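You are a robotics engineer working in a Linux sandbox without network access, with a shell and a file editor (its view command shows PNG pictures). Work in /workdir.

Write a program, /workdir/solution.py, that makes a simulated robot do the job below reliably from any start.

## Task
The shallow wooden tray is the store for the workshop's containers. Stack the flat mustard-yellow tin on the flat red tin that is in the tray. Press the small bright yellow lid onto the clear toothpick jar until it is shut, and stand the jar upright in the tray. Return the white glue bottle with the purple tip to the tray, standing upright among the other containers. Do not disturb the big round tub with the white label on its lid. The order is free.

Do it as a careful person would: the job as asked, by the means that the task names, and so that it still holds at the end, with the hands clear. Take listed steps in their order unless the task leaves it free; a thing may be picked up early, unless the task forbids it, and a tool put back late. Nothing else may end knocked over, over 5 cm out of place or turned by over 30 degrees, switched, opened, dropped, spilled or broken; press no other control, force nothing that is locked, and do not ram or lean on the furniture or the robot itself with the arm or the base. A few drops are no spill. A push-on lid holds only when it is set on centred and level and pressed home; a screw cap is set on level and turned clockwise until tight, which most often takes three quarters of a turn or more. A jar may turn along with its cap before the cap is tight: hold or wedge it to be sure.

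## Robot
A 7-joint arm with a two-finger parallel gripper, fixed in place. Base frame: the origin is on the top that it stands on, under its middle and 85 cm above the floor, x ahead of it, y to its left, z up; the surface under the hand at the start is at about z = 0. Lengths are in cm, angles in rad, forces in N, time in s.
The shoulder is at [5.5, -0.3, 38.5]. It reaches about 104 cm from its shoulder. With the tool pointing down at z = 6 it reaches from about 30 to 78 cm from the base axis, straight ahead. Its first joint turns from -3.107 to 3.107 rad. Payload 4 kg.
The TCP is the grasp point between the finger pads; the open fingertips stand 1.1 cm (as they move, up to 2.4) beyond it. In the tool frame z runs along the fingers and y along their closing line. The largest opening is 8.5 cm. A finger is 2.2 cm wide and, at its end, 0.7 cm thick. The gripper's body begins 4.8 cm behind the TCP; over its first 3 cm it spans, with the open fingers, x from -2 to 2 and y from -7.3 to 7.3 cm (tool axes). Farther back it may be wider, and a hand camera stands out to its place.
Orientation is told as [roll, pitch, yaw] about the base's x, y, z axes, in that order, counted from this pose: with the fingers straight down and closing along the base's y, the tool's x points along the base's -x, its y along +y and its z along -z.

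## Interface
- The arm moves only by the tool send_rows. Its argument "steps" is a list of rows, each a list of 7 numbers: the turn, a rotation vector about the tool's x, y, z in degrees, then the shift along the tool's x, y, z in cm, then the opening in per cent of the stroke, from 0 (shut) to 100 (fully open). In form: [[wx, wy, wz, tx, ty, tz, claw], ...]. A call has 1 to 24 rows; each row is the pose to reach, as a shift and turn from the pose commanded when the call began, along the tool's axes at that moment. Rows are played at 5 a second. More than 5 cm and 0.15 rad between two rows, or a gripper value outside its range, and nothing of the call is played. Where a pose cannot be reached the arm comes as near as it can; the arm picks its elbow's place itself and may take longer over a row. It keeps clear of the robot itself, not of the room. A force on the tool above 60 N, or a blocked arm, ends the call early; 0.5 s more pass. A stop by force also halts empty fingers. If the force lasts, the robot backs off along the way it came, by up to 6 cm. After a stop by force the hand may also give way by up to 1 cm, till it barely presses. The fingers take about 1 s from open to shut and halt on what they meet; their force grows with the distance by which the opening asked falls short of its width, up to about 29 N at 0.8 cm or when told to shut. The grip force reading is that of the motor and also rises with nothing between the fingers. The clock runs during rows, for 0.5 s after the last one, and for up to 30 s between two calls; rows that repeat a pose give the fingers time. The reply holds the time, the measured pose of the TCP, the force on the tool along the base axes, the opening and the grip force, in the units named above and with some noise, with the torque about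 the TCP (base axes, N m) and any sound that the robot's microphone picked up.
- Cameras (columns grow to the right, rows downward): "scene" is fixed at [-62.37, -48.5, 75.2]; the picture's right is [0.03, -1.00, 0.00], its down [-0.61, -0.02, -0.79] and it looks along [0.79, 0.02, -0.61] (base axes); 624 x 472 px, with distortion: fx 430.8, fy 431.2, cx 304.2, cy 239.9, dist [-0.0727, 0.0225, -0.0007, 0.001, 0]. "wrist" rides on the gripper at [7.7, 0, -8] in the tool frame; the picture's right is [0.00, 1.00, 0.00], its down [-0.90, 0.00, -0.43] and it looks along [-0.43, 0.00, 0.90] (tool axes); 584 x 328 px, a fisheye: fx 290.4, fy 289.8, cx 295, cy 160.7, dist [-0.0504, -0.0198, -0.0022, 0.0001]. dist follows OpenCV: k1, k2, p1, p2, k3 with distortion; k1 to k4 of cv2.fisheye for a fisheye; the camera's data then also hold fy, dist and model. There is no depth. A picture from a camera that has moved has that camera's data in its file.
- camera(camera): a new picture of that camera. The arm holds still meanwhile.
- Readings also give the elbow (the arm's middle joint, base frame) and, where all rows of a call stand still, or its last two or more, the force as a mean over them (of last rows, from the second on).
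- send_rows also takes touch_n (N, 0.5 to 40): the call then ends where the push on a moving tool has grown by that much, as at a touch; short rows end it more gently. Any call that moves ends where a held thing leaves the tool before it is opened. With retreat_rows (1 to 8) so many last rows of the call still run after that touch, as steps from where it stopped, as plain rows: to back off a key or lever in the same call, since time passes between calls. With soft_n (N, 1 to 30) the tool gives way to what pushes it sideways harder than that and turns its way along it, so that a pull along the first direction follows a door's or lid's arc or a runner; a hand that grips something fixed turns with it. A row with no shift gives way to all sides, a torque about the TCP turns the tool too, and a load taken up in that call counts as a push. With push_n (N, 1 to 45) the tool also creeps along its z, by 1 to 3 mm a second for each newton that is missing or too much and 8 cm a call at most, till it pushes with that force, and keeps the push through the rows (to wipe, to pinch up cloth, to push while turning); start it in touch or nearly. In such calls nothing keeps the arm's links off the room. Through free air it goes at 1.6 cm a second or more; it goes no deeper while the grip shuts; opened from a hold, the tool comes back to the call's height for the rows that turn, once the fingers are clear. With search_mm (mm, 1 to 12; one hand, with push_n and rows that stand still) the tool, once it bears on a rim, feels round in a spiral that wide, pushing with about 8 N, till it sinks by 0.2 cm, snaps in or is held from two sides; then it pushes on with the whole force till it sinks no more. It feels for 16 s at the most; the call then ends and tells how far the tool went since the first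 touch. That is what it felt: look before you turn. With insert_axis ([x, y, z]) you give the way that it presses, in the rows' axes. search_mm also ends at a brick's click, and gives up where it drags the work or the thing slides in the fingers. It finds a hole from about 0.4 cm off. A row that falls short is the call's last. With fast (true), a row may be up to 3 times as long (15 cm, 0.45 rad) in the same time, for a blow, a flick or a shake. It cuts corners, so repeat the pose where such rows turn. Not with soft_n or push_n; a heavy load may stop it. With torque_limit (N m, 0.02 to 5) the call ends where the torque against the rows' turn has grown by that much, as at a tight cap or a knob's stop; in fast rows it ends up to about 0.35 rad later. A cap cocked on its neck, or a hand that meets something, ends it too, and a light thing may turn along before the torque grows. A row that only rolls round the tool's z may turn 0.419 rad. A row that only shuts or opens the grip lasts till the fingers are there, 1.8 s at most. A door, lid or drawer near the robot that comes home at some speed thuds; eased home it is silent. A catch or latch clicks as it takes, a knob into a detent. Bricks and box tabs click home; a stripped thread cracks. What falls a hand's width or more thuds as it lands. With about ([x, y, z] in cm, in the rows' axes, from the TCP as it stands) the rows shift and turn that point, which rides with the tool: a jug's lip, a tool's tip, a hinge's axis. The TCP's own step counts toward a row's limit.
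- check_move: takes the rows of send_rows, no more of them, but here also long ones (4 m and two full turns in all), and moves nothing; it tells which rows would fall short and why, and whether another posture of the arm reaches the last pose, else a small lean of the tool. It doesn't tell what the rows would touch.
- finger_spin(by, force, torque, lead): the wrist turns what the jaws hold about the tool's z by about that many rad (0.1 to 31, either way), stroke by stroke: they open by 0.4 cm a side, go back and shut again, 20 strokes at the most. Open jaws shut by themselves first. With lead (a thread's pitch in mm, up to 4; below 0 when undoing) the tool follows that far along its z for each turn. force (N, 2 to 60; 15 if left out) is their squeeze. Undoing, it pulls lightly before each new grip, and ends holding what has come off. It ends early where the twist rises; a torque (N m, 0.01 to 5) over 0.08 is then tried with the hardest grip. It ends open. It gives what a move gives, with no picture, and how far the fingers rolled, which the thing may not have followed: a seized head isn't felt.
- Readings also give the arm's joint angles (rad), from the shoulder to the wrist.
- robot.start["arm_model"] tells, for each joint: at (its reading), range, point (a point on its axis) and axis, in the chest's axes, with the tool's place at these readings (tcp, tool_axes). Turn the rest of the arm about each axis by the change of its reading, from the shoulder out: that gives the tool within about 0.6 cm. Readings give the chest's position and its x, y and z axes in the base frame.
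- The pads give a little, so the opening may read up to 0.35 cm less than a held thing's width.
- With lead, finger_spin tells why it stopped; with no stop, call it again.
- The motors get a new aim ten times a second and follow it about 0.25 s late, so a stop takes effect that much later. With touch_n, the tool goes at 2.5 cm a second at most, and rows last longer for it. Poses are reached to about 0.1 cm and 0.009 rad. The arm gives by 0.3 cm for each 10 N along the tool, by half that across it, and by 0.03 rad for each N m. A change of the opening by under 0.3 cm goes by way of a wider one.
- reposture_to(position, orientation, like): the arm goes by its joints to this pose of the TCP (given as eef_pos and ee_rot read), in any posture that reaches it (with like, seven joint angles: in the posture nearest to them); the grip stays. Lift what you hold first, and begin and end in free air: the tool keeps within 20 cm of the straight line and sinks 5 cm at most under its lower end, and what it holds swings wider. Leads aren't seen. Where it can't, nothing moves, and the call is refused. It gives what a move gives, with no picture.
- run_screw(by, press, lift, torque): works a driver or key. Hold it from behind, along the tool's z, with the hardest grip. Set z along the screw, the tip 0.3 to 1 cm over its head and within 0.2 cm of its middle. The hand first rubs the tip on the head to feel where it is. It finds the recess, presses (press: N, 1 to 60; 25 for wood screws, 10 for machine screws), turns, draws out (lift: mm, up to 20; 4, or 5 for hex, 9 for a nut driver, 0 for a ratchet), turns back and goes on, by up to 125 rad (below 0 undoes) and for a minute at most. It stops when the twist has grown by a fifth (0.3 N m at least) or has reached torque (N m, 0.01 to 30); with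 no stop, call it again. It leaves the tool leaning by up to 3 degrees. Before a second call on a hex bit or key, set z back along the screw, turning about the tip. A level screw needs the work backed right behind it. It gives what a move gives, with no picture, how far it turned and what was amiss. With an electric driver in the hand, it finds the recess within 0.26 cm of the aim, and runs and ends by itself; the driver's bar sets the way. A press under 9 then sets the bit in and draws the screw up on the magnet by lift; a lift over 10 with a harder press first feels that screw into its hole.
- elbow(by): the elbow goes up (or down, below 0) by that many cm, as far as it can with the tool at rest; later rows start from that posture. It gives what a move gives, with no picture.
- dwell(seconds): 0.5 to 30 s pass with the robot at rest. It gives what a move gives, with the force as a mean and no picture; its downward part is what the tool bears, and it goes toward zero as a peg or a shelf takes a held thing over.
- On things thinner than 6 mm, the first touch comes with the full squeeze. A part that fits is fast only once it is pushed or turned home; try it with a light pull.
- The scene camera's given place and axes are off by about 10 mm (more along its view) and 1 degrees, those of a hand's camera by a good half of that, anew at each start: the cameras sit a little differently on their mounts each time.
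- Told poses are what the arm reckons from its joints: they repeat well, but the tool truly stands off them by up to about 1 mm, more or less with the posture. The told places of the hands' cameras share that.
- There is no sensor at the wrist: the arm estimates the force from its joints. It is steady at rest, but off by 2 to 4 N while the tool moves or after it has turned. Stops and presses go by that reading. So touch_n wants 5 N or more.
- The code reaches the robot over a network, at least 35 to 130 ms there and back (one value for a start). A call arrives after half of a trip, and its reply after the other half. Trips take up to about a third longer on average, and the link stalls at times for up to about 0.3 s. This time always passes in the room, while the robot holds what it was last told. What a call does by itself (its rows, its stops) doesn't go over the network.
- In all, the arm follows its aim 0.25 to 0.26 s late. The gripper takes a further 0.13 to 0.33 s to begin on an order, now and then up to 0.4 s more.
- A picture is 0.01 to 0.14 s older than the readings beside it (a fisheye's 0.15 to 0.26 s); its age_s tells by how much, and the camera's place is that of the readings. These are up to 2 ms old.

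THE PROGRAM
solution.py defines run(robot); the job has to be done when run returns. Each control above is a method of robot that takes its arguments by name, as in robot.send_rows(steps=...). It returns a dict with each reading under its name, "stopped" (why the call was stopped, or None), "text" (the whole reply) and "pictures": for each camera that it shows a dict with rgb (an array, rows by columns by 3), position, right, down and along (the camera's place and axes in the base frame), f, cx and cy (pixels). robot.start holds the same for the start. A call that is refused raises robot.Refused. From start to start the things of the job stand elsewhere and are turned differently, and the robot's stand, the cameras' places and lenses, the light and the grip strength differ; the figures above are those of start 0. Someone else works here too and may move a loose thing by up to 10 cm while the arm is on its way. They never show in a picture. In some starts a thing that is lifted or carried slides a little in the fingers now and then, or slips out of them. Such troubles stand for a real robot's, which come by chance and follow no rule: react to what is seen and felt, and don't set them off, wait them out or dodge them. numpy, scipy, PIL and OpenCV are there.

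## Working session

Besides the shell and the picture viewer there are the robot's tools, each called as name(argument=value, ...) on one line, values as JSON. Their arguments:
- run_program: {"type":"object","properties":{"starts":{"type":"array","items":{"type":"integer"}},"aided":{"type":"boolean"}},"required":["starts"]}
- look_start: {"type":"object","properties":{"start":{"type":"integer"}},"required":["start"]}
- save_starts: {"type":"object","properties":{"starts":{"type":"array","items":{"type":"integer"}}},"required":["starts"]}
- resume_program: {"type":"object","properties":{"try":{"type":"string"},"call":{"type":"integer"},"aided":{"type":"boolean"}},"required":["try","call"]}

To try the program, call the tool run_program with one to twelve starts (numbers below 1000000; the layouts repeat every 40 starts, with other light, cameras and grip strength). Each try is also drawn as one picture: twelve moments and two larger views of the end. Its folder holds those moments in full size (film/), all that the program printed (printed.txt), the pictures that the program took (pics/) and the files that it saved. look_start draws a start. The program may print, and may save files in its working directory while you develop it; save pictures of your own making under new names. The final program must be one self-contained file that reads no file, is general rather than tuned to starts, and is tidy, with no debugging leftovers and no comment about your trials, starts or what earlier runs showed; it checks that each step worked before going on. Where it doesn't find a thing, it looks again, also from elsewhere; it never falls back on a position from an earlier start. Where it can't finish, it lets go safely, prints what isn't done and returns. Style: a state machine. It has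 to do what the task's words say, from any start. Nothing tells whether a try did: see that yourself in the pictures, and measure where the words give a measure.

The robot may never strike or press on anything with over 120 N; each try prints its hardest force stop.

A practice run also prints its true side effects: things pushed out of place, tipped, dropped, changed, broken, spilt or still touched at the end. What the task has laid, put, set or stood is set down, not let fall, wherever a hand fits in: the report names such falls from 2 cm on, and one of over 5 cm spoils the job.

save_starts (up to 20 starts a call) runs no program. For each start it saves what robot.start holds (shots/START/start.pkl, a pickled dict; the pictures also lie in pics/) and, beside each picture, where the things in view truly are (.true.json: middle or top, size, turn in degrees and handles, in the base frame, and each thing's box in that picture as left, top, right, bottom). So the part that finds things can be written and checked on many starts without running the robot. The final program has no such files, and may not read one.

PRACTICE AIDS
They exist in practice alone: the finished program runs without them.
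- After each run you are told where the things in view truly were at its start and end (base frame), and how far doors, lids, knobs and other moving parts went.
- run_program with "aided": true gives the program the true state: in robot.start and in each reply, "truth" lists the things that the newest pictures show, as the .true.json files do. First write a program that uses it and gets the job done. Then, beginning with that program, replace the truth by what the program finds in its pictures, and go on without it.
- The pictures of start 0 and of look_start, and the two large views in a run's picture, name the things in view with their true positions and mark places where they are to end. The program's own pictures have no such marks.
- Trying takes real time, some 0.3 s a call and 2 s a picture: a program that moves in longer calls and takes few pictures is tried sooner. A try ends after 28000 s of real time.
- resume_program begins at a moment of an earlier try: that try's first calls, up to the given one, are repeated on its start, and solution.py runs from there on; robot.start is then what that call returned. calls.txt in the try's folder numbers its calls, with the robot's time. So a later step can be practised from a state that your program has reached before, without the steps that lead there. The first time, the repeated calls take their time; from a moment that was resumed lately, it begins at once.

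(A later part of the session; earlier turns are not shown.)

```bash
cd /workdir && sed -n 260,500p src/p7_job.py; cat src/dev.py src/exp4.py; cat pw.py
```

```text
        (tray,), _ = fit([tray], [TURNING], views, (2.0, 1.0, 0.5, 0.25), arm.mount)
        world.note(tray)
        map_worktop(world, views)
        for kind in (TUB, RED_TIN, TIN, LID, JAR, BOTTLE):
            thing = self.recognise(kind, views) or next(filter(None, (self.recognise(kind, [view]) for view in views)), None)
            if thing:
                world.note(thing)
        for kind in (BOTTLE, TUB, RED_TIN, TIN, LID, JAR):
            if not world.knows(kind):
                self.search(kind)
        if not world.knows(TUB) or not world.knows(RED_TIN):
            raise Setback("the containers in the tray are not seen")

        red = self.things[RED_TIN].mark
        views += [self.look_at(red, 22, azimuth(red) + side * roll) for roll in (-1.4, 0.0, 1.4)]
        things = [self.things[kind] for kind in (TRAY, RED_TIN, TUB, TIN, LID) if world.knows(kind)]
        for thing in fit(things, [sliding(thing) for thing in things], views, (0.8, 0.4, 0.2, 0.12), arm.mount)[0]:
            world.note(thing)
        map_litter(world, views)
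        self.surveyed = True
        return State.CHOOSE

    def choose(self):
        if self.shaken:
            return State.REVIEW
        for kind in self.pending():
            if self.tries[kind] >= MOST_TRIES or (kind is SHUT_JAR and kind not in self.things):
                continue
            self.tries[kind] += 1
            missing = [needed for needed in (kind, BASES.get(kind)) if needed and not self.world.knows(needed)]
            if missing:
                self.tries[kind] += 2
                self.subject = missing[0]
                return State.INSPECT
            self.move = self.plan_for(self.things[kind], self.world) or self.plan_clearing(self.things[kind])
            if self.move:
                self.subject, self.reviewed = self.move.kind, False
                self.order.sort(key=lambda other: other is not kind)
                return State.APPROACH
            print(f"choose: no way is found to move the {kind.name}")
        return State.LEAVE if self.reviewed else State.REVIEW

    def approach(self):
        arm, move = self.arm, self.move
        believed = self.things[move.kind]
        arm.grip(move.opening)

        def check(view, allowance):
            thing = self.recognise(move.kind, [view])
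            if thing is None:
                self.world.unsure.add(move.kind)
                raise Setback(f"the {move.kind.name} is not seen where it was")
            self.world.note(thing)
            shift = thing.along(move.handle.height) - believed.along(move.handle.height)
            if np.linalg.norm(shift) > allowance:
                raise Setback(f"the {move.kind.name} is {np.linalg.norm(shift):.1f} cm from where it was")
            return move.grip.shifted(shift)

        view = self.look_at(believed.mark, 24, move.grip.heading, move.kind)
        if self.notice_changes(view):
            return State.CHOOSE
        grip = check(view, 1.5)
        rise = hover_rise(believed, move.grip, move.opening)
        steep = view_pose(self.things[move.kind].mark, 14, grip.heading, grip.lean, aside=0.25)
        if (move.home and move.kind is LID and self.world.margin(steep) > 0
                and self.world.room(steep.to_base(hand_points(move.opening))) > 1):
            self.travel(steep)
            grip = check(arm.look(), 1.8)
            self.travel(grip.shifted(rise * UP))
            if self.recognise(LID, [arm.look()]) is None:
                raise Setback("the lid is not seen where it was")
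        else:
            self.travel(grip.shifted(rise * UP))
            grip = check(arm.look(), 1.8)
        arm.slide(grip.shifted(rise * UP))
        if arm.slide(grip, step=0.5, touch=TOUCH + 2):
            self.shaken = True
            raise Setback(f"the fingers met something on the way down to the {move.kind.name}")
        return State.GRASP

    def grasp(self):
        arm, move = self.arm, self.move
        thing = self.things[move.kind]
        before, match = refit(thing, FLOATING, [arm.look().whole()], 0.6)
        if thing.upright and (match < 0.4 or abs(arm.pose.to_tool(before.along(move.handle.height))[1]) > 0.7):
            raise Setback(f"the {move.kind.name} is not between the fingers")
        arm.grip(move.handle.width - SQUEEZE)
        if abs(arm.width - move.handle.width) > 0.6:
            raise Setback(f"the fingers shut to {arm.width} cm on the {move.kind.name}")
        arm.wait(0.5)
        pose = arm.pose
        after, _ = refit(before, FLOATING, [arm.look().whole()], 0.7)
        pushed = pose.axes[:, 1] * (pose.axes[:, 1] @ (after.foot - before.foot))
        self.held, self.held_seen = in_tool(replace(thing, foot=thing.foot + pushed), pose), in_tool(after, pose)
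        self.slid, self.tries[State.CARRY] = 0.0, 0
        arm.slide(pose.shifted(HEADROOM * UP), step=0.5)
        return State.CARRY

    def carry(self):
        arm, world, move = self.arm, self.world, self.move
        self.tries[State.CARRY] += 1
        self.final, _ = plan_placing(world, move, self.held, arm.roll)
        if self.final is None or self.tries[State.CARRY] > 8:
            raise Setback(f"no way is found to set the {move.kind.name} down")
        base = self.things.get(BASES.get(move.kind)) if move.home else None
        preview = base and plan_preview(world, base.along(0.7 * base.kind.height), self.final, self.held, arm.width)
        goal = preview or overhead(world, self.final, self.held, arm.width)

        route = self.route_to(goal)
        for leg in np.array_split(route, 1 + len(route) // 13):
            arm.follow(list(leg))
            view = arm.look()
            if self.watch_load(view):
                if move.home and (move.kind is LID or (self.slid > 1.0 and apart(arm.pose.p, goal.p) > 10)):
                    raise Setback(f"the {move.kind.name} needs a fresh grip")
                return State.CARRY

        carried = in_base(self.held, arm.pose)
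        view = view.past([carried.shape(part) for part in carried.kind.parts])
        if base:
            seen = self.recognise(base.kind, [view])
            if seen is None:
                world.unsure.add(base.kind)
                raise Setback(f"the {base.kind.name} is not seen where it was")
            world.note(seen)
            self.move = replace(move, spot=self.destination(move.kind, world))
            if apart(seen.foot, base.foot) > 1.0:
                return State.CARRY
            self.final = self.final.shifted(self.move.spot - move.spot)
            self.travel(overhead(world, self.final, self.held, arm.width))
        elif self.notice_changes(view) and world.floor_gap(move.spot[None], move.kind)[0] < 1.0:
            raise Setback(f"the place for the {move.kind.name} is no longer free")
        return State.PRESS if base and move.kind is LID else State.SET_DOWN

    def set_down(self):
        arm, move, final = self.arm, self.move, self.final
        spare = max(hand_height(self.world, final, arm.width) - 0.2, 0.0)
        near, lowest = final.shifted(1.0 * UP), final.shifted(-min(spare, 1.0 if move.home else 7.0) * UP)
        touched = arm.follow(straight(arm.pose, near, 0.5) + straight(near, lowest, 0.2), TOUCH)
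        if arm.pose.p[2] > final.p[2] + 0.6:
            self.watch_load(arm.look())
            if in_base(self.held, arm.pose).points[:, 2].min() > move.spot[2] + (0.6 if move.home else 1.5):
                self.world.litter = np.vstack([self.world.litter, move.spot])
                self.shaken = True
                raise Setback(f"the {move.kind.name} met something on the way down")
        if move.home and not touched:
            raise Setback(f"the {move.kind.name} did not touch down at the expected height")
        thing = in_base(self.held, arm.pose)
        self.fallen.discard(move.kind)
        self.let_go(thing if move.tilt else thing.stood(at_height(thing.foot, move.spot[2])))
        return State.INSPECT

    def press(self):
        arm, jar, rim = self.arm, self.things[JAR], self.final

        def entered():
            return arm.pose.p[2] < rim.p[2] - 0.45

        arm.sounds = ""
        arm.slide(rim.shifted(0.5 * UP), step=0.5)
        if not arm.slide(rim.shifted(-1.3 * UP), step=0.08, touch=TOUCH - 1):
            raise Setback("the lid met no jar")
        if not entered():
            arm.feel_in()
        if not entered():
            arm.slide(rim.shifted(HEADROOM * UP), step=0.5)
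            raise Setback("the lid does not go onto the jar")
        for force in PRESS_FORCES:
            if "snap" not in arm.sounds:
                arm.slide(arm.pose.shifted(-1.3 * UP), step=0.1, touch=force)
        foot = at_height(in_base(self.held, arm.pose).foot, jar.foot[2])
        del self.things[JAR], self.things[LID]
        self.subject = SHUT_JAR
        self.let_go(Thing(SHUT_JAR, foot))
        return State.INSPECT

    def inspect(self):
        kind, world = self.subject, self.world
        if (world.knows(kind) and self.examine(kind, self.things[kind].mark)) or self.search(kind):
            return State.CHOOSE
        print(f"inspect: the {kind.name} is not found")
        if kind is SHUT_JAR and self.search(JAR):
            print("The jar is open.")
            self.things[LID] = replace(self.things.pop(SHUT_JAR), kind=LID)
            world.unsure.add(LID)
        return State.CHOOSE

    def recover(self):
        arm, world = self.arm, self.world
        if not self.surveyed:
            return State.SURVEY if self.tries[State.SURVEY] < MOST_SURVEYS else State.LEAVE
        if self.held and arm.holding:
            carried = in_base(self.held, arm.pose)
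            for tilt, spot in product((0.0, np.pi / 2, np.pi), world.spot_under(carried) + world.free_spots(carried)):
                self.move, self.tries[State.CARRY] = replace(self.move, spot=spot, tilt=tilt, home=False), 0
                if plan_carrying(world, self.move, self.held, arm.pose, arm.roll)[0]:
                    return State.CARRY
            return State.LEAVE
        if self.held:
            lost = in_base(self.held, arm.pose)
            world.note(lost.stood(at_height(lost.foot, world.ground(lost.foot))))
            world.unsure.add(lost.kind)
            self.fallen.add(lost.kind)
            self.held, self.shaken = None, True
        if self.move:
            arm.grip(max(arm.width, self.move.opening))
        arm.rise(float(np.clip(CRUISE_HEIGHT - arm.pose.p[2], 0.5, 12)))
        return State.INSPECT if self.subject else State.CHOOSE

    def review(self):
        self.shaken, self.reviewed = False, True
        centre, side = self.things[TRAY].along(TRAY.height), np.copysign(1.0, self.arm.roll)
        views = [self.look_at(centre, 32, azimuth(centre) + side * roll) for roll in (1.2, 0.0, -1.2)]
        for kind in (BOTTLE, SHUT_JAR, JAR, LID, TIN, RED_TIN):
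            if not self.world.knows(kind) or self.covered(kind):
                continue
            mark = self.things[kind].mark
            showing = [view for view in views if view.shows(view.project(mark), 15)[0]]
            thing = showing and self.recognise(kind, showing)
            if thing:
                self.world.note(thing)
            elif showing and not self.examine(kind, mark):
                self.world.unsure.add(kind)
        return State.CHOOSE

    def leave(self):
        arm = self.arm
        if self.held and arm.holding:
            arm.slide(arm.pose.shifted(-max(hand_height(self.world, arm.pose, arm.width) - 0.3, 0) * UP), step=0.3, touch=TOUCH)
            self.fallen.add(self.held.kind)
            self.let_go(in_base(self.held, arm.pose))
        arm.rise(max(30.0 - arm.pose.p[2], 0.5))
        return State.DONE


def run(robot):
    Job(robot).run()


# ---- development harness (not part of the final program) ----
import pickle as _pk, builtins as _b, time as _time
_LOG=open('log.txt','w'); _SHOTS=[]; _TRUTH={}; _CUR={}; _OLD={}
np.set_printoptions(precision=2,suppress=True,linewidth=220)
_NAMES={'parts tray':TRAY,'wood filler tub':TUB,'stain tin':RED_TIN,'wax tin':TIN,'toothpick jar':JAR,'toothpick jar lid':LID,'glue bottle':BOTTLE}
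def log(*a): _b.print(*a,file=_LOG,flush=True)
def print(*a): log('!!',*a); _b.print(*a)
def _truth(r):
    for t in r.get('truth',[]):
        if 'centre' in t and t['name'] in _NAMES: _TRUTH[_NAMES[t['name']]]=t
class _Robot:
    def __init__(s,r): s.r=r; s.start=r.start; s.Refused=r.Refused; s.n=0; s.last=r.start; _truth(r.start)
    def send_rows(s,**k):
        r=s.last=s.r.send_rows(**k); s.n+=1
        log(f"   #{s.n} t{r['clock']:.0f} n{len(k['steps'])} tch{k.get('touch_n') or k.get('search_mm') and 'SEARCH'} p{np.array(r['eef_pos'])} l{pose_of(r).lean:.2f} r{pose_of(r).roll:.2f} F{r['ft_force']} w{r['gripper_width']} f{r['finger_force']:.0f} q{np.array(r['joint angles'])}",r.get('heard') or '',(r['stopped'] or '')[:90]); return r
    def elbow(s,**k):
        e=s.last['elbow']; r=s.last=s.r.elbow(**k); s.n+=1
        log(f"   #{s.n} t{r['clock']:.0f} ELBOW {k['by']:.1f} {np.array(e)}->{np.array(r['elbow'])} p{np.array(r['eef_pos'])} q{np.array(r['joint angles'])}",r['stopped'] or ''); return r
    def reposture_to(s,**k):
        r=s.last=s.r.reposture_to(**k); s.n+=1
        log(f"** #{s.n} t{r['clock']:.0f} REPOSTURE p{np.array(r['eef_pos'])} q{np.array(r['joint angles'])}",r['stopped'] or ''); return r
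    def dwell(s,**k): s.n+=1; s.last=s.r.dwell(**k); return s.last
    def camera(s,**k):
        r=s.r.camera(**k); s.n+=1; _truth(r); j=_CUR['job']
        t=_TRUTH.get(JAR if j.subject is SHUT_JAR else j.subject)
        log(f"   #{s.n} pic{len(_SHOTS)}",*( [t['centre'],'tilt',t['tilt']] if t else []))
        if t:
            c=pose_of(s.last).to_tool(np.array(t['centre']))
            if _CUR['state']=='grasp': _CUR['ref']=c
            elif j.held and 'ref' in _CUR and np.linalg.norm(c-_CUR['ref'])>0.2: log('** true slide',j.held.kind.name,c-_CUR['ref'],'tilt',t['tilt'])
        for kk,tt in _TRUTH.items():
            o=_OLD.get(kk); _OLD[kk]=tt
            if o and kk is not j.subject and not(j.subject is SHUT_JAR and kk in(JAR,LID)) and np.linalg.norm(np.subtract(o['centre'],tt['centre']))>0.25: log('** moved',kk.name,o['centre'],tt['centre'],tt['tilt'])
        _SHOTS.append(dict(state=_CUR['state'],subject=j.subject and j.subject.name,camera=k['camera'],picture=r['pictures'][k['camera']],truth=r.get('truth'),reading={a:s.last[a] for a in('eef_pos','ee_rot','gripper_width','joint angles')},mount=j.arm.mount.copy(),
            unsure=[a.name for a in j.world.unsure],world=(j.world.walls,j.world.worktop,j.world.litter) if len(_SHOTS)%10==0 else None,things={a.name:(b.foot,b.axes) for a,b in j.things.items()},held=j.held and (j.held.kind.name,j.held.foot,j.held.axes,j.held_seen and (j.held_seen.foot,j.held_seen.axes)))); return r
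def _wrap(name):
    f=getattr(Job,name)
    def g(self):
        _CUR['state']=name; log(name.upper(),self.subject and self.subject.name)
        r=f(self)
        if name=='choose' and r is State.APPROACH: m=self.move; log(f'  move {m.kind.name} h{m.handle.height} w{m.handle.width} o{m.opening:.1f} l{m.grip.lean:.1f} r{m.grip.roll:.2f} -> {m.spot} tilt{m.tilt:.1f} home{m.home}')
        if name in('survey','inspect','approach','carry'):
            o=[]
            for k,t in self.things.items():
                if name=='survey' or k is self.subject and name!='carry' or name=='carry' and k is BASES.get(self.subject):
                    T=_TRUTH.get(JAR if k is SHUT_JAR else k)
                    o.append(f"{k.name} {t.foot} tilt{t.tilt:.2f}"+(f" err{(t.along(3.5) if k is SHUT_JAR else t.middle)[:2]-T['centre'][:2]}" if T else ''))
            log('  =',*o)
            if name=='survey': log('  mount',np.degrees(self.arm.mount[:3]),self.arm.mount[3:])
        return r
    setattr(Job,name,g)
for _s in State:
    if _s is not State.DONE: _wrap(_s.name.lower())
_rec=Job.recognise
def _recognise(self,kind,views,near=None):
    t=_rec(self,kind,views,near)
    if t is None or kind is self.subject or kind is BASES.get(self.subject): log('      rec',kind.name,len(views),None if t is None else (t.foot,round(float(t.tilt),2),round(float(refit(t,STANDING,views,0.2)[1]),2)))
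    return t
Job.recognise=_recognise
def _setup(j,robot): pass
def run(robot):
    j=_CUR['job']=Job(_Robot(robot)); _setup(j,robot)
    try: j.run()
    finally:
        _pk.dump(_SHOTS,open('shots.pkl','wb')); log('END',[k.name for k in j.pending()],round(_time.process_time()),'s cpu',round(j.arm.reading['clock']),'s')

# ---- practice: let go of the load somewhere on the way
def _setup(j,robot):
    rng=np.random.default_rng(int(abs(robot.start['eef_pos'][0]*1000+robot.start['pictures']['wrist']['f']*977)))
    plan={k:rng.uniform(2,26 if k is BOTTLE else 15) for k in STEPS if rng.random()<{BOTTLE:.9,SHUT_JAR:.2}.get(k,.6)}
    arm=j.arm; follow=arm.follow
    def f(poses,touch=None):
        k=j.held and j.held.kind
        if _CUR['state']=='carry' and k in plan and j.move.home and not touch:
            near=[i for i,p in enumerate(poses) if apart(p.p,j.final.p)<plan[k]]
            if near:
                del plan[k]; i=near[0]; follow(poses[:i+1]); claw=arm.claw; p=arm.pose; q=p
                if k is BOTTLE and j.world.inside_tray(p.p)<-9:
                    q=replace(p.shifted(1.0*UP),lean=p.lean+rng.choice([-.45,.45])); follow([q])
                log('** DROP',k.name,j.things[TRAY].to_local(in_base(j.held,arm.pose).foot),round(q.lean-p.lean,2))
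                arm.grip(jaw_opening(arm.width,1.4)); arm.wait(1.0); arm.grip(claw*FULL_OPEN/100)
                raise Setback('left the tool')
        return follow(poses,touch)
    arm.follow=f
from ov import *
def world_at(run,i):
    S=load(run); s=S[i]; W=World(); w=[x['world'] for x in S[:i%len(S)+10] if x.get('world') and x['world'][0]][-1]
    W.walls,W.worktop,W.litter=w; W.things.update({KINDS[n]:Thing(KINDS[n],*v) for n,v in s['things'].items()}); return W,s
```

```bash
cd /workdir && cat lg.sh ed.py; grep -n -v "^   #" runs/021_start125/log.txt | cut -c1-200 | head -120
```

```text
#!/bin/bash
# lg.sh rundir from to
awk -v a=$2 -v b=$3 '/^   #/{n=substr($1,2)+0} n>=a && n<=b' /workdir/runs/$1/log.txt | sed 's/ q\[[^]]*\]//; s/ tchNone//; s/stopped in row \([0-9]*\): the force on the tool changed.*/touch r\1/; s/array//; s/  */ /g' | cut -c1-150
def edit(p,*pairs):
    p='/workdir/src/'+p; s=open(p).read()
    for a,b in pairs:
        assert a in s,(p,a)
        s=s.replace(a,b)
    open(p,'w').write(s)
def between(p,a,b,new):
    p='/workdir/src/'+p; s=open(p).read(); i=s.index(a); j=s.index(b,i) if b else len(s)
    open(p,'w').write(s[:i]+new+s[j:])
1:SURVEY None
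18:  = tray [ 40.4  -30.33   0.  ] tilt0.00 err[0.1  0.07] tub [ 33.98 -33.27   0.4 ] tilt0.00 err[-0.02 -0.07] red tin [ 42.09 -22.24   0.4 ] tilt0.00 err[-0.01  0.06] mustard tin [ 19.53 -19.88   0.
19:  mount [-0.51  0.38 -0.65] [-0.45  1.14 -0.41]
20:CHOOSE None
21:  move mustard tin h2.1 w7.1 o8.5 l-0.1 r-0.35 -> [ 42.09 -22.24   3.  ] tilt0.0 homeTrue
22:APPROACH mustard tin
26:      rec mustard tin 1 (array([ 19.79, -19.77,   0.  ]), 0.0, 1.0)
29:      rec mustard tin 1 (array([ 19.74, -19.71,   0.  ]), 0.0, 0.97)
32:  = mustard tin [ 19.74 -19.71   0.  ] tilt0.00 err[-0.06  0.09]
33:GRASP mustard tin
38:CARRY mustard tin
43:      rec red tin 1 (array([ 42.1 , -22.28,   0.4 ]), 0.0, 1.0)
45:** DROP mustard tin [7.91 6.47 6.74] 0.0
48:!! carry: left the tool
49:RECOVER mustard tin
52:INSPECT mustard tin
59:      rec mustard tin 2 (array([ 41.29, -20.09,   3.63]), 0.19, 1.0)
60:  = mustard tin [ 41.29 -20.09   3.63] tilt0.19 err[-0.03  0.05]
61:CHOOSE mustard tin
62:REVIEW mustard tin
69:      rec mustard tin 3 (array([ 41.14, -20.25,   3.63]), 0.19, 1.0)
70:CHOOSE mustard tin
71:  move mustard tin h2.1 w7.1 o8.5 l-0.1 r-0.35 -> [ 54.36 -48.32   0.  ] tilt0.0 homeFalse
72:APPROACH mustard tin
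76:      rec mustard tin 1 (array([ 41.21, -20.32,   3.63]), 0.19, 1.0)
79:      rec mustard tin 1 (array([ 41.29, -20.15,   3.63]), 0.19, 1.0)
82:  = mustard tin [ 41.29 -20.15   3.63] tilt0.19 err[-0.01  0.01]
83:GRASP mustard tin
88:CARRY mustard tin
95:  = red tin [ 42.1  -22.28   0.4 ] tilt0.00 err[-0.    0.02]
96:SET_DOWN mustard tin
100:INSPECT mustard tin
105:      rec mustard tin 2 (array([ 54.51, -48.27,   0.  ]), 0.0, 1.0)
106:  = mustard tin [ 54.51 -48.27   0.  ] tilt0.00 err[0.01 0.03]
107:CHOOSE mustard tin
108:  move mustard tin h2.1 w7.1 o8.5 l0.0 r0.00 -> [ 42.1  -22.28   3.  ] tilt0.0 homeTrue
109:APPROACH mustard tin
113:      rec mustard tin 1 (array([ 54.49, -48.29,   0.  ]), 0.0, 1.0)
116:      rec mustard tin 1 (array([ 54.46, -48.27,   0.  ]), 0.0, 1.0)
119:  = mustard tin [ 54.46 -48.27   0.  ] tilt0.00 err[-0.04  0.03]
120:GRASP mustard tin
125:CARRY mustard tin
132:      rec red tin 1 (array([ 42.12, -22.25,   0.4 ]), 0.0, 1.0)
134:  = red tin [ 42.12 -22.25   0.4 ] tilt0.00 err[0.02 0.05]
135:SET_DOWN mustard tin
139:INSPECT mustard tin
144:      rec mustard tin 2 (array([ 42.17, -22.26,   3.  ]), 0.0, 1.0)
145:  = mustard tin [ 42.17 -22.26   3.  ] tilt0.00 err[-0.03  0.04]
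146:CHOOSE mustard tin
147:  move lid h0.8 w4.4 o6.6 l0.0 r0.00 -> [30.84 -8.24  7.  ] tilt0.0 homeTrue
148:APPROACH lid
152:      rec bottle 1 None
153:      rec lid 1 (array([ 63.68, -39.54,   0.  ]), 0.0, 0.93)
156:      rec lid 1 (array([ 63.69, -39.53,   0.  ]), 0.0, 1.0)
159:      rec lid 1 (array([ 63.64, -39.52,   0.  ]), 0.0, 1.0)
162:  = lid [ 63.69 -39.53   0.  ] tilt0.00 err[-0.01  0.07]
163:GRASP lid
168:CARRY lid
172:** DROP lid [8.31 9.38 8.33] 0.0
175:!! carry: left the tool
176:RECOVER lid
179:INSPECT lid
182:** moved jar [31.1, -8.5, 3.5] [31.0, -8.2, 3.5] 0
187:      rec lid 2 (array([ 29.64, -15.96,   2.7 ]), 3.14, 0.69)
188:      rec jar 1 None
189:  = lid [ 29.64 -15.96   2.7 ] tilt3.14 err[0.04 0.04]
190:CHOOSE lid
191:REVIEW lid
198:      rec jar 3 (array([30.69, -8.  ,  0.  ]), 0.0, 1.0)
199:      rec lid 3 (array([ 29.53, -15.93,   2.7 ]), 3.14, 0.67)
200:CHOOSE lid
201:  move lid h0.8 w4.4 o6.6 l0.7 r1.08 -> [48.36 -6.32  0.  ] tilt1.6 homeFalse
202:APPROACH lid
206:      rec jar 1 (array([30.86, -8.03,  0.  ]), 0.0, 0.98)
207:      rec lid 1 None
208:!! approach: the lid is not seen where it was
209:RECOVER lid
212:INSPECT lid
217:!! inspect: the arm fell short of a pose
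218:RECOVER lid
221:INSPECT lid
231:      rec lid 2 (array([ 29.74, -16.01,   2.7 ]), 3.14, 0.64)
232:      rec jar 1 (array([31.03, -7.84,  0.  ]), 0.0, 1.0)
233:  = lid [ 29.74 -16.01   2.7 ] tilt3.14 err[ 0.14 -0.01]
234:CHOOSE lid
235:  move lid h0.8 w4.4 o6.6 l0.7 r1.08 -> [48.36 -6.32  0.  ] tilt1.6 homeFalse
236:APPROACH lid
240:      rec jar 1 (array([30.87, -7.98,  0.  ]), 0.0, 0.97)
241:      rec lid 1 None
242:!! approach: the lid is not seen where it was
243:RECOVER lid
246:INSPECT lid
253:      rec lid 2 None
256:      rec lid 3 None
259:!! inspect: the arm fell short of a pose
260:RECOVER lid
263:INSPECT lid
272:      rec lid 2 None
276:      rec lid 3 None
280:!! inspect: the arm fell short of a pose
281:RECOVER lid
284:INSPECT lid
294:      rec lid 2 None
297:      rec lid 3 None
300:!! inspect: the arm fell short of a pose
301:RECOVER lid
304:INSPECT lid
314:      rec lid 2 None
317:      rec lid 3 (array([ 29.73, -16.04,   2.7 ]), 3.14, 0.63)
318:      rec jar 1 (array([30.87, -8.07,  0.  ]), 0.0, 1.0)
319:  = lid [ 29.73 -16.04   2.7 ] tilt3.14 err[ 0.13 -0.04]
320:CHOOSE lid
321:  move lid h0.8 w4.4 o6.6 l-0.9 r-2.05 -> [ 56.36 -44.32   0.  ] tilt1.6 homeFalse
322:APPROACH lid
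326:      rec jar 1 None
327:      rec lid 1 (array([ 29.71, -15.96,   2.7 ]), 3.14, 0.64)
332:      rec lid 1 (array([ 29.75, -15.87,   2.7 ]), 3.14, 0.91)
335:  = lid [ 29.75 -15.87   2.7 ] tilt3.14 err[0.15 0.13]
336:GRASP lid
342:CARRY lid
```

```bash
cd /workdir && cat sim.py | head -150; ls
```

```text
"""kinematic mock: python sim.py mode n"""
import sys,time,pickle,traceback
import lib
from ov import *
WORLDS=pickle.load(open('worlds.pkl','rb'))
class V:
    origin=np.zeros(3)
    def whole(s): return s
    def past(s,x): return s
    def project(s,p): return np.zeros((1,2))
    def shows(s,p,b=0): return [True]
class MockArm(Arm):
    def __init__(s,job,p):
        s.job=job; s.world=job.world; s.P=p; s.w=8.5; s.claw=100; s.sounds=''; s.dist=0; s.trace=[]; s.worst=9
    pose=property(lambda s:s.P); roll=property(lambda s:s.P.roll); twisted=False; width=property(lambda s:s.w)
    def follow(s,poses,touch=None):
        j=s.job
        for p in [q for a,b in zip([s.P,*poses],poses) for q in straight(a,b,1.0)]:
            if touch and j.held and j.final and p.p[2]<j.final.p[2]-(0.8 if j.move.kind is LID and j.move.home else 0.1): s.sounds='snap'; s.P=p; return True
            s.P=p; s.trace.append(p)
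            if reach_margin(p)<-2.5: raise Setback('the arm fell short of a pose')
        return False
    def grip(s,o):
        j=s.job; s.claw=100*o/8.5; s.w=j.move.handle.width if o<j.move.handle.width else round(o,1)
    def wait(s,t): pass
    def look(s): return V()
class MockJob(Job):
    def __init__(s,name,start):
        lib.Arm=lambda r,w:None; Job.__init__(s,None); th,s.world.walls,s.world.worktop,s.world.litter=WORLDS[name]
        s.things.update({KINDS[n]:Thing(KINDS[n],*v) for n,v in th.items()}); s.arm=MockArm(s,Pose(at_height(s.things[TRAY].foot,30),azimuth(s.things[TRAY].foot))); s.moves=[]; s.msgs=[]
    def survey(s): s.surveyed=True; return State.CHOOSE
    def recognise(s,kind,views,near=None):
        t=s.things[kind]; return t
    def notice_changes(s,v): return False
    def sightings(s,k,v): return [s.things[k].mark]
    def watch_load(s,v): return False
    def approach(s):
        m=s.move; s.moves.append(f"{m.kind.name[-3:]}:h{m.handle.height:.0f},l{m.grip.lean:.1f},r{m.grip.roll:.1f}>"+('H' if m.home else f'{m.tilt:.0f}')); return Job.approach(s)
    def let_go(s,t):
        s.moves[-1]+=f'(l{s.arm.pose.lean:.1f},r{s.arm.pose.roll:.1f})'; Job.let_go(s,t)
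lib.MOST_TRIES=6
lib.refit=lambda t,f,v,r=1:(t,1.0)
def surface(t):
    pts=[t.to_base(p.points[::2]) for p in t.kind.parts]
    ring=t.kind.parts[-1].points; 
    if t.kind in (BOTTLE,SHUT_JAR):
        r=ring[60:120:2] if t.kind is BOTTLE else ring[:60:2]
        pts+=[t.to_base(r+[0,0,z]) for z in np.arange(1,9 if t.kind is BOTTLE else 6)]
    return np.vstack(pts)
def scatter(j,kind,rng,intray):
    W=j.world
    for _ in range(3000):
        tray=j.things[TRAY]
        c=tray.to_base([rng.uniform(-13,13),rng.uniform(-9,9),0]) if intray else (tray.to_base([rng.uniform(-14,22),rng.uniform(-42 if kind is BOTTLE else -26,26),0]))
        tilt={LID:rng.choice([0,np.pi/2,np.pi]),TIN:rng.choice([0,0,.5])}.get(kind) if kind in (LID,TIN) else np.pi/2-(rng.uniform(0,.4) if rng.random()<.3 else 0)
        ax=turn(rng.uniform(0,6.28)*UP)@turn([tilt,0,0]); t=Thing(kind,c-ax[:,2]*kind.height/2,ax)
        t=replace(t,foot=t.foot+(W.ground(c)-t.points[:,2].min())*UP)
        if (W.inside_tray(c)>0)==intray and W.room(surface(t),(kind,))>0.0 and W.off_worktop(c[None])[0]<3 and apart(c,SHOULDER)<85: return t
def trial(name,kind,rng,intray):
    j=MockJob(name,0); T=j.things; lib.print=lambda *a:j.msgs.append(' '.join(map(str,a)))
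    if kind:
        order=list(STEPS); j.order=list(STEPS)
        for k in order[:order.index(kind)]:
            if k is LID: T[SHUT_JAR]=Thing(SHUT_JAR,T.pop(JAR).foot); del T[LID]
            else: T[k]=Thing(k,j.destination(k,j.world))
        t=scatter(j,kind,rng,intray)
        if t is None: return None
        T[kind]=t; j.fallen.add(kind); j.start_thing=t; j.start_things=dict(T)
        for k in order[order.index(kind)+1:]: j.tries[k]=99 if k is not SHUT_JAR or kind is not LID else 99
    t0=time.time(); j.run(); j.cpu=time.time()-t0
    j.ok=not j.pending() if not kind else all(j.is_done(k) for k in order[:order.index(kind)+1])
    return j
if __name__=='__main__':
    kind={'tin':TIN,'lid':LID,'jar':SHUT_JAR,'bottle':BOTTLE}.get(sys.argv[1]); intray=sys.argv[2]=='in'; names=list(WORLDS); ok=n=0; cpu=[]; mv=[]
    for i in (range(int(sys.argv[3])) if len(sys.argv)<5 else map(int,sys.argv[4:])):
        rng=np.random.default_rng(i); j=trial(names[i%len(names)],kind,rng,intray)
        if j is None: continue
        n+=1; ok+=j.ok; cpu.append(j.cpu); mv.append(len(j.moves)); msgs=[m for m in j.msgs if not m.startswith('Not done')]
        if not j.ok or msgs or len(sys.argv)>4:
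            t=j.start_thing if kind else None; tr=j.things[TRAY]; sg=np.sign(tr.to_local(j.things[RED_TIN].foot)[0])
            print(i,names[i%len(names)],'OK' if j.ok else 'FAIL',*( [np.round(tr.to_local(t.middle)[:2]*sg,0),f'tilt{t.tilt:.1f} az{np.degrees(wrap(bearing(t.axis)-azimuth(t.middle))):.0f}'] if kind else []),*j.moves[:4],dict(Counter(m[:45] for m in msgs)))
    print(sys.argv[1:3],ok,'/',n,'cpu',np.round([np.mean(cpu),max(cpu)],1),'moves',round(np.mean(mv),1))
base0.py
base1.py
build.py
data.py
e1.py
ed.py
f1.py
geo.py
kin.py
lg.sh
lib.py
m2.py
m3.py
m4.py
m5.py
m6.py
m7.py
m8.py
mkworlds.py
mont.py
ov.py
pics
pw.py
rt.py
runs
sheet.py
shots
sim.py
sl.py
solution.py
src
src_v1
start0
summ.py
t1.py
t10.py
t11.py
t12.py
t13.py
t2.py
t3.py
t4.py
t5.py
t6.py
t7.py
t8.py
t9.py
v
w1.py
w2.py
worlds.pkl
```

```bash
cd /workdir && sed -n 342,520p runs/021_start125/log.txt | grep -v "^   #" | cut -c1-160 | head -70; ./lg.sh 021_start125 168 182 | head -30; cat ov.py
```

```text
CARRY lid
!! The lid has slid by 1.0 cm in the fingers.
  = jar [30.69 -8.    0.  ] tilt0.00 err[-0.31  0.2 ]
CARRY lid
  = jar [30.69 -8.    0.  ] tilt0.00 err[-0.31  0.2 ]
SET_DOWN lid
!! set_down: stopped in row 10: the held thing left the tool; the commanded pose is now the measured one
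RECOVER lid
INSPECT lid
** #250 t516 REPOSTURE p[ 40.39 -30.35  35.99] q[-0.73  0.4  -0.01  1.51  0.    1.24  0.01] 
      rec lid 2 (array([ 58.59, -46.44,   2.7 ]), 3.14, 0.62)
  = lid [ 58.59 -46.44   2.7 ] tilt3.14 err[ 0.09 -0.04]
CHOOSE lid
REVIEW lid
      rec jar 2 (array([30.68, -7.99,  0.  ]), 0.0, 1.0)
      rec lid 1 (array([ 58.85, -46.36,   2.7 ]), 3.14, 0.75)
CHOOSE lid
  move lid h0.8 w4.4 o6.6 l-0.6 r1.73 -> [ 54.36 -50.32   0.  ] tilt1.6 homeFalse
APPROACH lid
      rec lid 1 None
!! approach: the lid is not seen where it was
RECOVER lid
INSPECT lid
      rec lid 2 None
      rec lid 3 None
!! inspect: the arm fell short of a pose
RECOVER lid
INSPECT lid
!! inspect: the arm fell short of a pose
RECOVER lid
INSPECT lid
!! inspect: the arm fell short of a pose
RECOVER lid
INSPECT lid
!! inspect: the arm fell short of a pose
RECOVER lid
INSPECT lid
!! inspect: the arm fell short of a pose
RECOVER lid
INSPECT lid
!! inspect: the arm fell short of a pose
RECOVER lid
INSPECT lid
!! inspect: the arm fell short of a pose
RECOVER lid
INSPECT lid
!! inspect: the arm fell short of a pose
RECOVER lid
INSPECT lid
!! inspect: the arm fell short of a pose
RECOVER lid
INSPECT lid
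!! inspect: the arm fell short of a pose
RECOVER lid
INSPECT lid
!! inspect: the arm fell short of a pose
RECOVER lid
INSPECT lid
!! inspect: the arm fell short of a pose
RECOVER lid
INSPECT lid
!! inspect: the arm fell short of a pose
RECOVER lid
INSPECT lid
!! inspect: the arm fell short of a pose
RECOVER lid
INSPECT lid
!! inspect: the arm fell short of a pose
RECOVER lid
INSPECT lid
 #168 pic59 [29.6, -16.0, 1.4] tilt 180
 rec lid 3 None
 #169 t316 n24 p[18.8 13.25 45.3 ] l0.01 r-1.40 F[1.4, -0.4, -0.2] w6.59 f0 
 #170 t325 n24 p[-2.86 24.76 37.14] l-0.00 r-1.26 F[0.5, 0.4, 1.0] w6.59 f0 
!! inspect: the arm fell short of a pose
RECOVER lid
 #171 t326 n3 p[-2.86 24.75 37.13] l-0.00 r-1.26 F[0.4, 0.4, 0.8] w6.59 f0 
 #172 t327 n3 p[-2.88 24.74 37.64] l-0.00 r-1.26 F[0.5, 0.0, 0.4] w6.59 f0 
INSPECT lid
 #173 t333 n24 p[31.34 1.8 33.08] l-0.00 r0.53 F[1.7, 0.9, 0.5] w6.59 f0 
 #174 t336 ELBOW 16.2 [ 22.5 -28.3 64.88]->[ 5.02 -2.6 80.49] p[31.36 1.8 33.12] 
 #175 t339 n10 p[ 34.26 -12.54 31.83] l0.00 r1.07 F[0.0, -0.1, 0.6] w6.59 f0 
 #176 pic60 [29.6, -16.0, 1.4] tilt 180
 #177 t342 n9 p[ 31.36 -14.54 17.03] l-0.01 r1.08 F[-0.1, -1.9, 0.7] w6.59 f0 
 #178 pic61 [29.6, -16.0, 1.4] tilt 180
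 #179 t346 n18 p[ 30.22 -13.76 13.22] l0.00 r-0.03 F[1.0, 1.2, 0.8] w6.59 f0 
 #180 pic62 [29.6, -16.0, 1.4] tilt 180
 rec lid 2 None
 #181 t348 ELBOW 4.4 [32.61 2.31 70.99]->[28.1 -4.11 74.01] p[ 30.26 -13.76 13.24] 
 #182 t353 n21 p[ 31.74 -13.18 13.26] l0.00 r-1.37 F[0.6, -0.9, 2.8] w6.59 f0 
"""overlay tool: python ov.py rundir idx... (draws believed things and held thing)"""
import sys,pickle
from lib import *
np.set_printoptions(precision=2,suppress=True,linewidth=200)
KINDS={k.name:k for k in (TRAY,TUB,RED_TIN,TIN,LID,JAR,SHUT_JAR,BOTTLE)}
NAMES={'parts tray':TRAY,'wood filler tub':TUB,'stain tin':RED_TIN,'wax tin':TIN,'toothpick jar':JAR,'toothpick jar lid':LID,'glue bottle':BOTTLE}
def load(run): return pickle.load(open(run+'/shots.pkl','rb'))
def view_of(s,mount=None):
    if s['camera']=='scene': return View(s['picture'],np.zeros(6))
    a=Arm.__new__(Arm); a.reading=s['reading']; a.mount=s['mount'].copy() if mount is None else mount
    return a.wrist_view(s['picture'])
def things_of(s):
    T={KINDS[n]:Thing(KINDS[n],*v) for n,v in s['things'].items()}
    if s['held']: h=s['held']; T[KINDS[h[0]]]=in_base(Thing(KINDS[h[0]],h[1],h[2]),pose_of(s['reading']))
    return T
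def truth_of(s): return {NAMES[t['name']]:t for t in s['truth'] or [] if 'centre' in t and t['name'] in NAMES}
def draw(v,things,scale=1.0,label='',gain=1.2,edges=False):
    im=cv2.resize(np.uint8(np.clip(v.rgb[:,:,::-1]*255*gain,0,255)),None,fx=scale,fy=scale,interpolation=cv2.INTER_CUBIC)
    for c in cv2.findContours(v.blocked,cv2.RETR_LIST,cv2.CHAIN_APPROX_NONE)[0]: cv2.polylines(im,[np.int32(c*scale)],True,(255,100,0),1)
    for t in things:
        if not v.shows(v.project(t.mark),-60)[0] and t.kind is not TRAY and np.linalg.norm(t.mark-v.origin)>20: continue
        for p in t.kind.parts:
            for q in v.silhouette(t.shape(p)): cv2.circle(im,tuple(np.int32(np.round((q+.5)*scale-.5))),1,(0,255,0) if p.colour else (255,255,0),-1)
            if edges and p.colour:
                for q in find_edges(v,t,p,0.4).pixels: cv2.circle(im,tuple(np.int32(np.round((q+.5)*scale-.5))),1,(0,0,255),-1)
    cv2.putText(im,label,(5,18),0,0.6,(0,0,255),2); return im
def save(ims,cols=3):
    H=max(i.shape[0] for i in ims); W=max(i.shape[1] for i in ims)
    ims=[np.pad(i,((0,H-i.shape[0]),(0,W-i.shape[1]),(0,0))) for i in ims]
    while len(ims)%cols: ims.append(ims[0]*0)
    cv2.imwrite('/workdir/v/sheet.png',np.vstack([np.hstack(ims[i:i+cols]) for i in range(0,len(ims),cols)]))
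if __name__=='__main__':
    S=load(sys.argv[1]); idx=list(map(int,sys.argv[2:])); sc=1.5 if len(idx)<=4 else 1.0
    save([draw(view_of(S[i]),things_of(S[i]).values(),sc,f"{i} {S[i]['state']} {S[i]['subject']}") for i in idx],2 if len(idx)<=4 else 3)
```

```bash
cd /workdir && grep -n "fell short" runs/021_start125/log.txt | head -8; awk 'NR>=212 && NR<=222' runs/021_start125/log.txt | cut -c1-220;  awk 'NR>=412 && NR<=445' runs/021_start125/log.txt | cut -c1-220
```

```text
217:!! inspect: the arm fell short of a pose
259:!! inspect: the arm fell short of a pose
280:!! inspect: the arm fell short of a pose
300:!! inspect: the arm fell short of a pose
423:!! inspect: the arm fell short of a pose
429:!! inspect: the arm fell short of a pose
435:!! inspect: the arm fell short of a pose
441:!! inspect: the arm fell short of a pose
INSPECT lid
   #141 t239 n8 tchNone p[ 34.71 -13.43  31.77] l0.00 r0.89 F[1.1, -0.2, -0.6] w6.59 f0 q[-0.52  0.14 -0.09  2.02  0.01  0.98  0.88]  
   #142 pic51 [29.6, -16.0, 1.4] tilt 180
   #143 t244 n24 tchNone p[15.36 17.04 45.22] l-0.00 r0.89 F[2.8, 0.9, 0.6] w6.59 f0 q[ 0.14 -0.36 -0.56  1.93 -0.19  1.52  1.29]  
   #144 t248 n24 tchNone p[ 0.84 24.79 38.47] l0.01 r0.88 F[3.0, -1.5, 2.0] w6.59 f0 q[ 0.66 -0.15 -0.94  2.   -0.13  1.23  1.11]  
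!! inspect: the arm fell short of a pose
RECOVER lid
   #145 t249 n3 tchNone p[ 0.86 24.8  38.48] l0.01 r0.88 F[2.4, -1.7, 2.0] w6.59 f0 q[ 0.66 -0.15 -0.94  2.   -0.13  1.23  1.11]  
   #146 t251 n3 tchNone p[ 0.9  24.78 39.07] l0.00 r0.89 F[2.5, -2.0, 3.7] w6.59 f0 q[ 0.84 -0.14 -0.8   1.99 -0.1   1.24  1.07]  
INSPECT lid
   #147 t256 n24 tchNone p[14.24 18.42 37.12] l0.00 r-0.01 F[1.6, 1.1, 0.8] w6.59 f0 q[ 0.39 -0.26 -0.55  2.15 -0.15  1.22  0.26]  
   #276 t569 n15 tchNone p[ 43.7  -38.5   31.13] l-0.10 r-0.40 F[1.7, 0.5, 0.7] w6.59 f0 q[-0.95  0.7  -0.27  1.17  0.14  1.37 -0.49]  
   #277 pic92 [58.5, -46.4, 1.4] tilt 180
   #278 t572 n12 tchNone p[ 28.02 -14.12  33.95] l-0.26 r-0.27 F[0.8, 0.8, -0.8] w6.59 f0 q[-1.02  0.2  -0.45  1.93  0.01  1.29 -0.28]  
   #279 t577 n12 tchNone p[18.71  0.5  49.43] l-0.36 r-0.19 F[0.2, 0.5, -1.8] w6.59 f0 q[-0.27 -0.18 -0.16  1.8  -0.05  1.89 -0.04]  
   #280 t580 n12 tchNone p[12.51 10.3  49.85] l-0.43 r-0.14 F[0.3, 1.1, 0.0] w6.59 f0 q[ 0.14 -0.17 -0.62  1.77 -0.05  1.94  0.13]  
   #281 t583 n12 tchNone p[ 6.26 20.07 42.26] l-0.50 r-0.10 F[1.2, 1.1, 0.8] w6.59 f0 q[ 0.65  0.27 -1.08  1.77  0.09  1.73 -0.33]  
   #282 t585 n11 tchNone p[ 6.23 20.12 22.76] l-0.50 r-0.11 F[-0.9, 1.0, 0.0] w6.59 f0 q[ 0.89  0.63 -0.88  2.11  0.35  1.14 -0.56]  
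   #283 pic93 [58.5, -46.4, 1.4] tilt 180
   #284 t588 ELBOW 4.2 [22.   18.41 72.8 ]->[ 8.2  17.99 76.41] p[ 6.23 20.15 22.73] q[ 1.48  0.45 -0.04  2.13 -0.01  1.06 -0.06] 
   #285 t591 n12 tchNone p[-3.81 23.71 19.55] l-0.82 r0.04 F[-1.1, 0.3, 1.2] w6.59 f0 q[ 1.87  0.84 -0.18  1.73  0.1   1.4  -0.1 ]  
   #286 t592 n6 tchNone p[-4.07 23.35 19.03] l-0.82 r0.04 F[-1.2, -0.7, 0.2] w6.59 f0 q[ 1.88  0.85 -0.18  1.73  0.11  1.4  -0.1 ]  
!! inspect: the arm fell short of a pose
RECOVER lid
   #287 t593 n3 tchNone p[-4.07 23.35 19.05] l-0.82 r0.04 F[-1.4, -0.9, 0.9] w6.59 f0 q[ 1.88  0.85 -0.18  1.74  0.11  1.4  -0.1 ]  
   #288 t595 n5 tchNone p[-4.06 23.32 22.99] l-0.82 r0.04 F[-1.6, -0.6, 3.1] w6.59 f0 q[ 1.87  0.77 -0.19  1.72  0.1   1.48 -0.1 ]  
INSPECT lid
   #289 t596 n24 tchNone p[-4.01 23.35 24.4 ] l-0.82 r0.05 F[0.1, -0.1, 0.7] w6.59 f0 q[ 1.87  0.74 -0.2   1.72  0.1   1.51 -0.1 ]  
!! inspect: the arm fell short of a pose
RECOVER lid
   #290 t597 n3 tchNone p[-4.01 23.34 24.37] l-0.82 r0.05 F[0.1, 0.8, 0.8] w6.59 f0 q[ 1.87  0.75 -0.2   1.72  0.1   1.51 -0.1 ]  
   #291 t598 n3 tchNone p[-4.03 23.31 24.82] l-0.82 r0.05 F[0.6, 1.0, 0.4] w6.59 f0 q[ 1.87  0.74 -0.2   1.72  0.1   1.52 -0.1 ]  
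INSPECT lid
   #292 t600 n24 tchNone p[-4.02 23.3  24.81] l-0.82 r0.05 F[0.4, 1.1, 0.4] w6.59 f0 q[ 1.87  0.74 -0.2   1.72  0.1   1.52 -0.1 ]  
!! inspect: the arm fell short of a pose
RECOVER lid
   #293 t601 n3 tchNone p[-4.02 23.3  24.81] l-0.82 r0.05 F[0.7, 1.0, 0.6] w6.59 f0 q[ 1.87  0.74 -0.2   1.72  0.1   1.52 -0.1 ]  
   #294 t602 n3 tchNone p[-4.05 23.35 25.26] l-0.82 r0.04 F[-1.6, -0.3, 0.2] w6.59 f0 q[ 1.87  0.73 -0.2   1.71  0.09  1.54 -0.1 ]  
INSPECT lid
   #295 t603 n24 tchNone p[-4.05 23.35 25.26] l-0.82 r0.04 F[-1.7, -0.3, 0.6] w6.59 f0 q[ 1.87  0.73 -0.2   1.71  0.09  1.54 -0.1 ]  
!! inspect: the arm fell short of a pose
RECOVER lid
   #296 t604 n3 tchNone p[-4.05 23.35 25.26] l-0.82 r0.04 F[-1.4, -0.4, 0.8] w6.59 f0 q[ 1.87  0.73 -0.2   1.71  0.09  1.54 -0.1 ]  
   #297 t605 n3 tchNone p[-4.05 23.35 25.76] l-0.82 r0.05 F[-0.9, -1.4, 0.3] w6.59 f0 q[ 1.89  0.72 -0.18  1.71  0.09  1.55 -0.08]  
INSPECT lid
```

```bash
cd /workdir && grep -H "from where it was\|\*\* moved" runs/01[0-9]*/log.txt runs/00*/log.txt 2>/dev/null | cut -c1-150 | head -30; ls runs | awk -F_ '{print $1}' | uniq -c | tr '\n' ' '; cat summ.py; ls runs/019_start100
```

```text
runs/011_start54/log.txt:!! The jar stands 1 cm from where it was.
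runs/015_start56/log.txt:!! The jar stands 1 cm from where it was.
runs/015_start73/log.txt:** moved mustard tin [42.1, -22.4, 4.2] [42.6, -20.0, 4.2] 0
runs/015_start73/log.txt:** moved red tin [42.1, -22.3, 1.6] [42.1, -21.7, 1.6] 0
runs/015_start73/log.txt:** moved jar [43.6, -34.5, 3.9] [43.5, -34.8, 3.9] 0
runs/015_start73/log.txt:** moved lid [43.6, -34.5, 7.9] [43.5, -34.8, 7.9] 0
runs/016_start47/log.txt:!! The jar stands 1 cm from where it was.
runs/016_start50/log.txt:!! The jar stands 1 cm from where it was.
runs/016_start50/log.txt:!! The jar stands 1 cm from where it was.
runs/016_start54/log.txt:** moved jar [31.1, -8.5, 3.5] [30.1, -5.7, 3.5] 0
runs/016_start56/log.txt:!! The jar stands 1 cm from where it was.
runs/019_start110/log.txt:!! The bottle stands 2 cm from where it was.
      1 003       1 004       1 005       8 006       8 007       1 008       1 009       3 010      12 011       1 012       1 013       1 014      12 015      12 016       4 017       4 018      12 019       8 020       8 021 import sys,glob,re
for d in sorted(glob.glob(f'/workdir/runs/{sys.argv[1]}_*'),key=lambda d:int(d.split('start')[-1])):
    L=open(d+'/log.txt').read().splitlines(); n=0; out=[]; st=''; pr=0
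    for l in L:
        m=re.match(r'\s+#(\d+)',l)
        if m: n=m.group(1)
        if re.match(r'[A-Z_]+ ',l): st=l
        if st.startswith('PRESS') and 'tch' in l and 'tchNone' not in l: pr+=1
        if l.startswith(('!!','**','END')) : out.append(f'#{n} {l[:130]}')
    print(d.split('/')[-1],f'presses {pr}',out[-1]); 
    for o in out[:-1][:int(sys.argv[2]) if len(sys.argv)>2 else 8]: print('     ',o)
calls.txt
film
film.png
log.txt
pics
printed.txt
shots.pkl
solution.py
```

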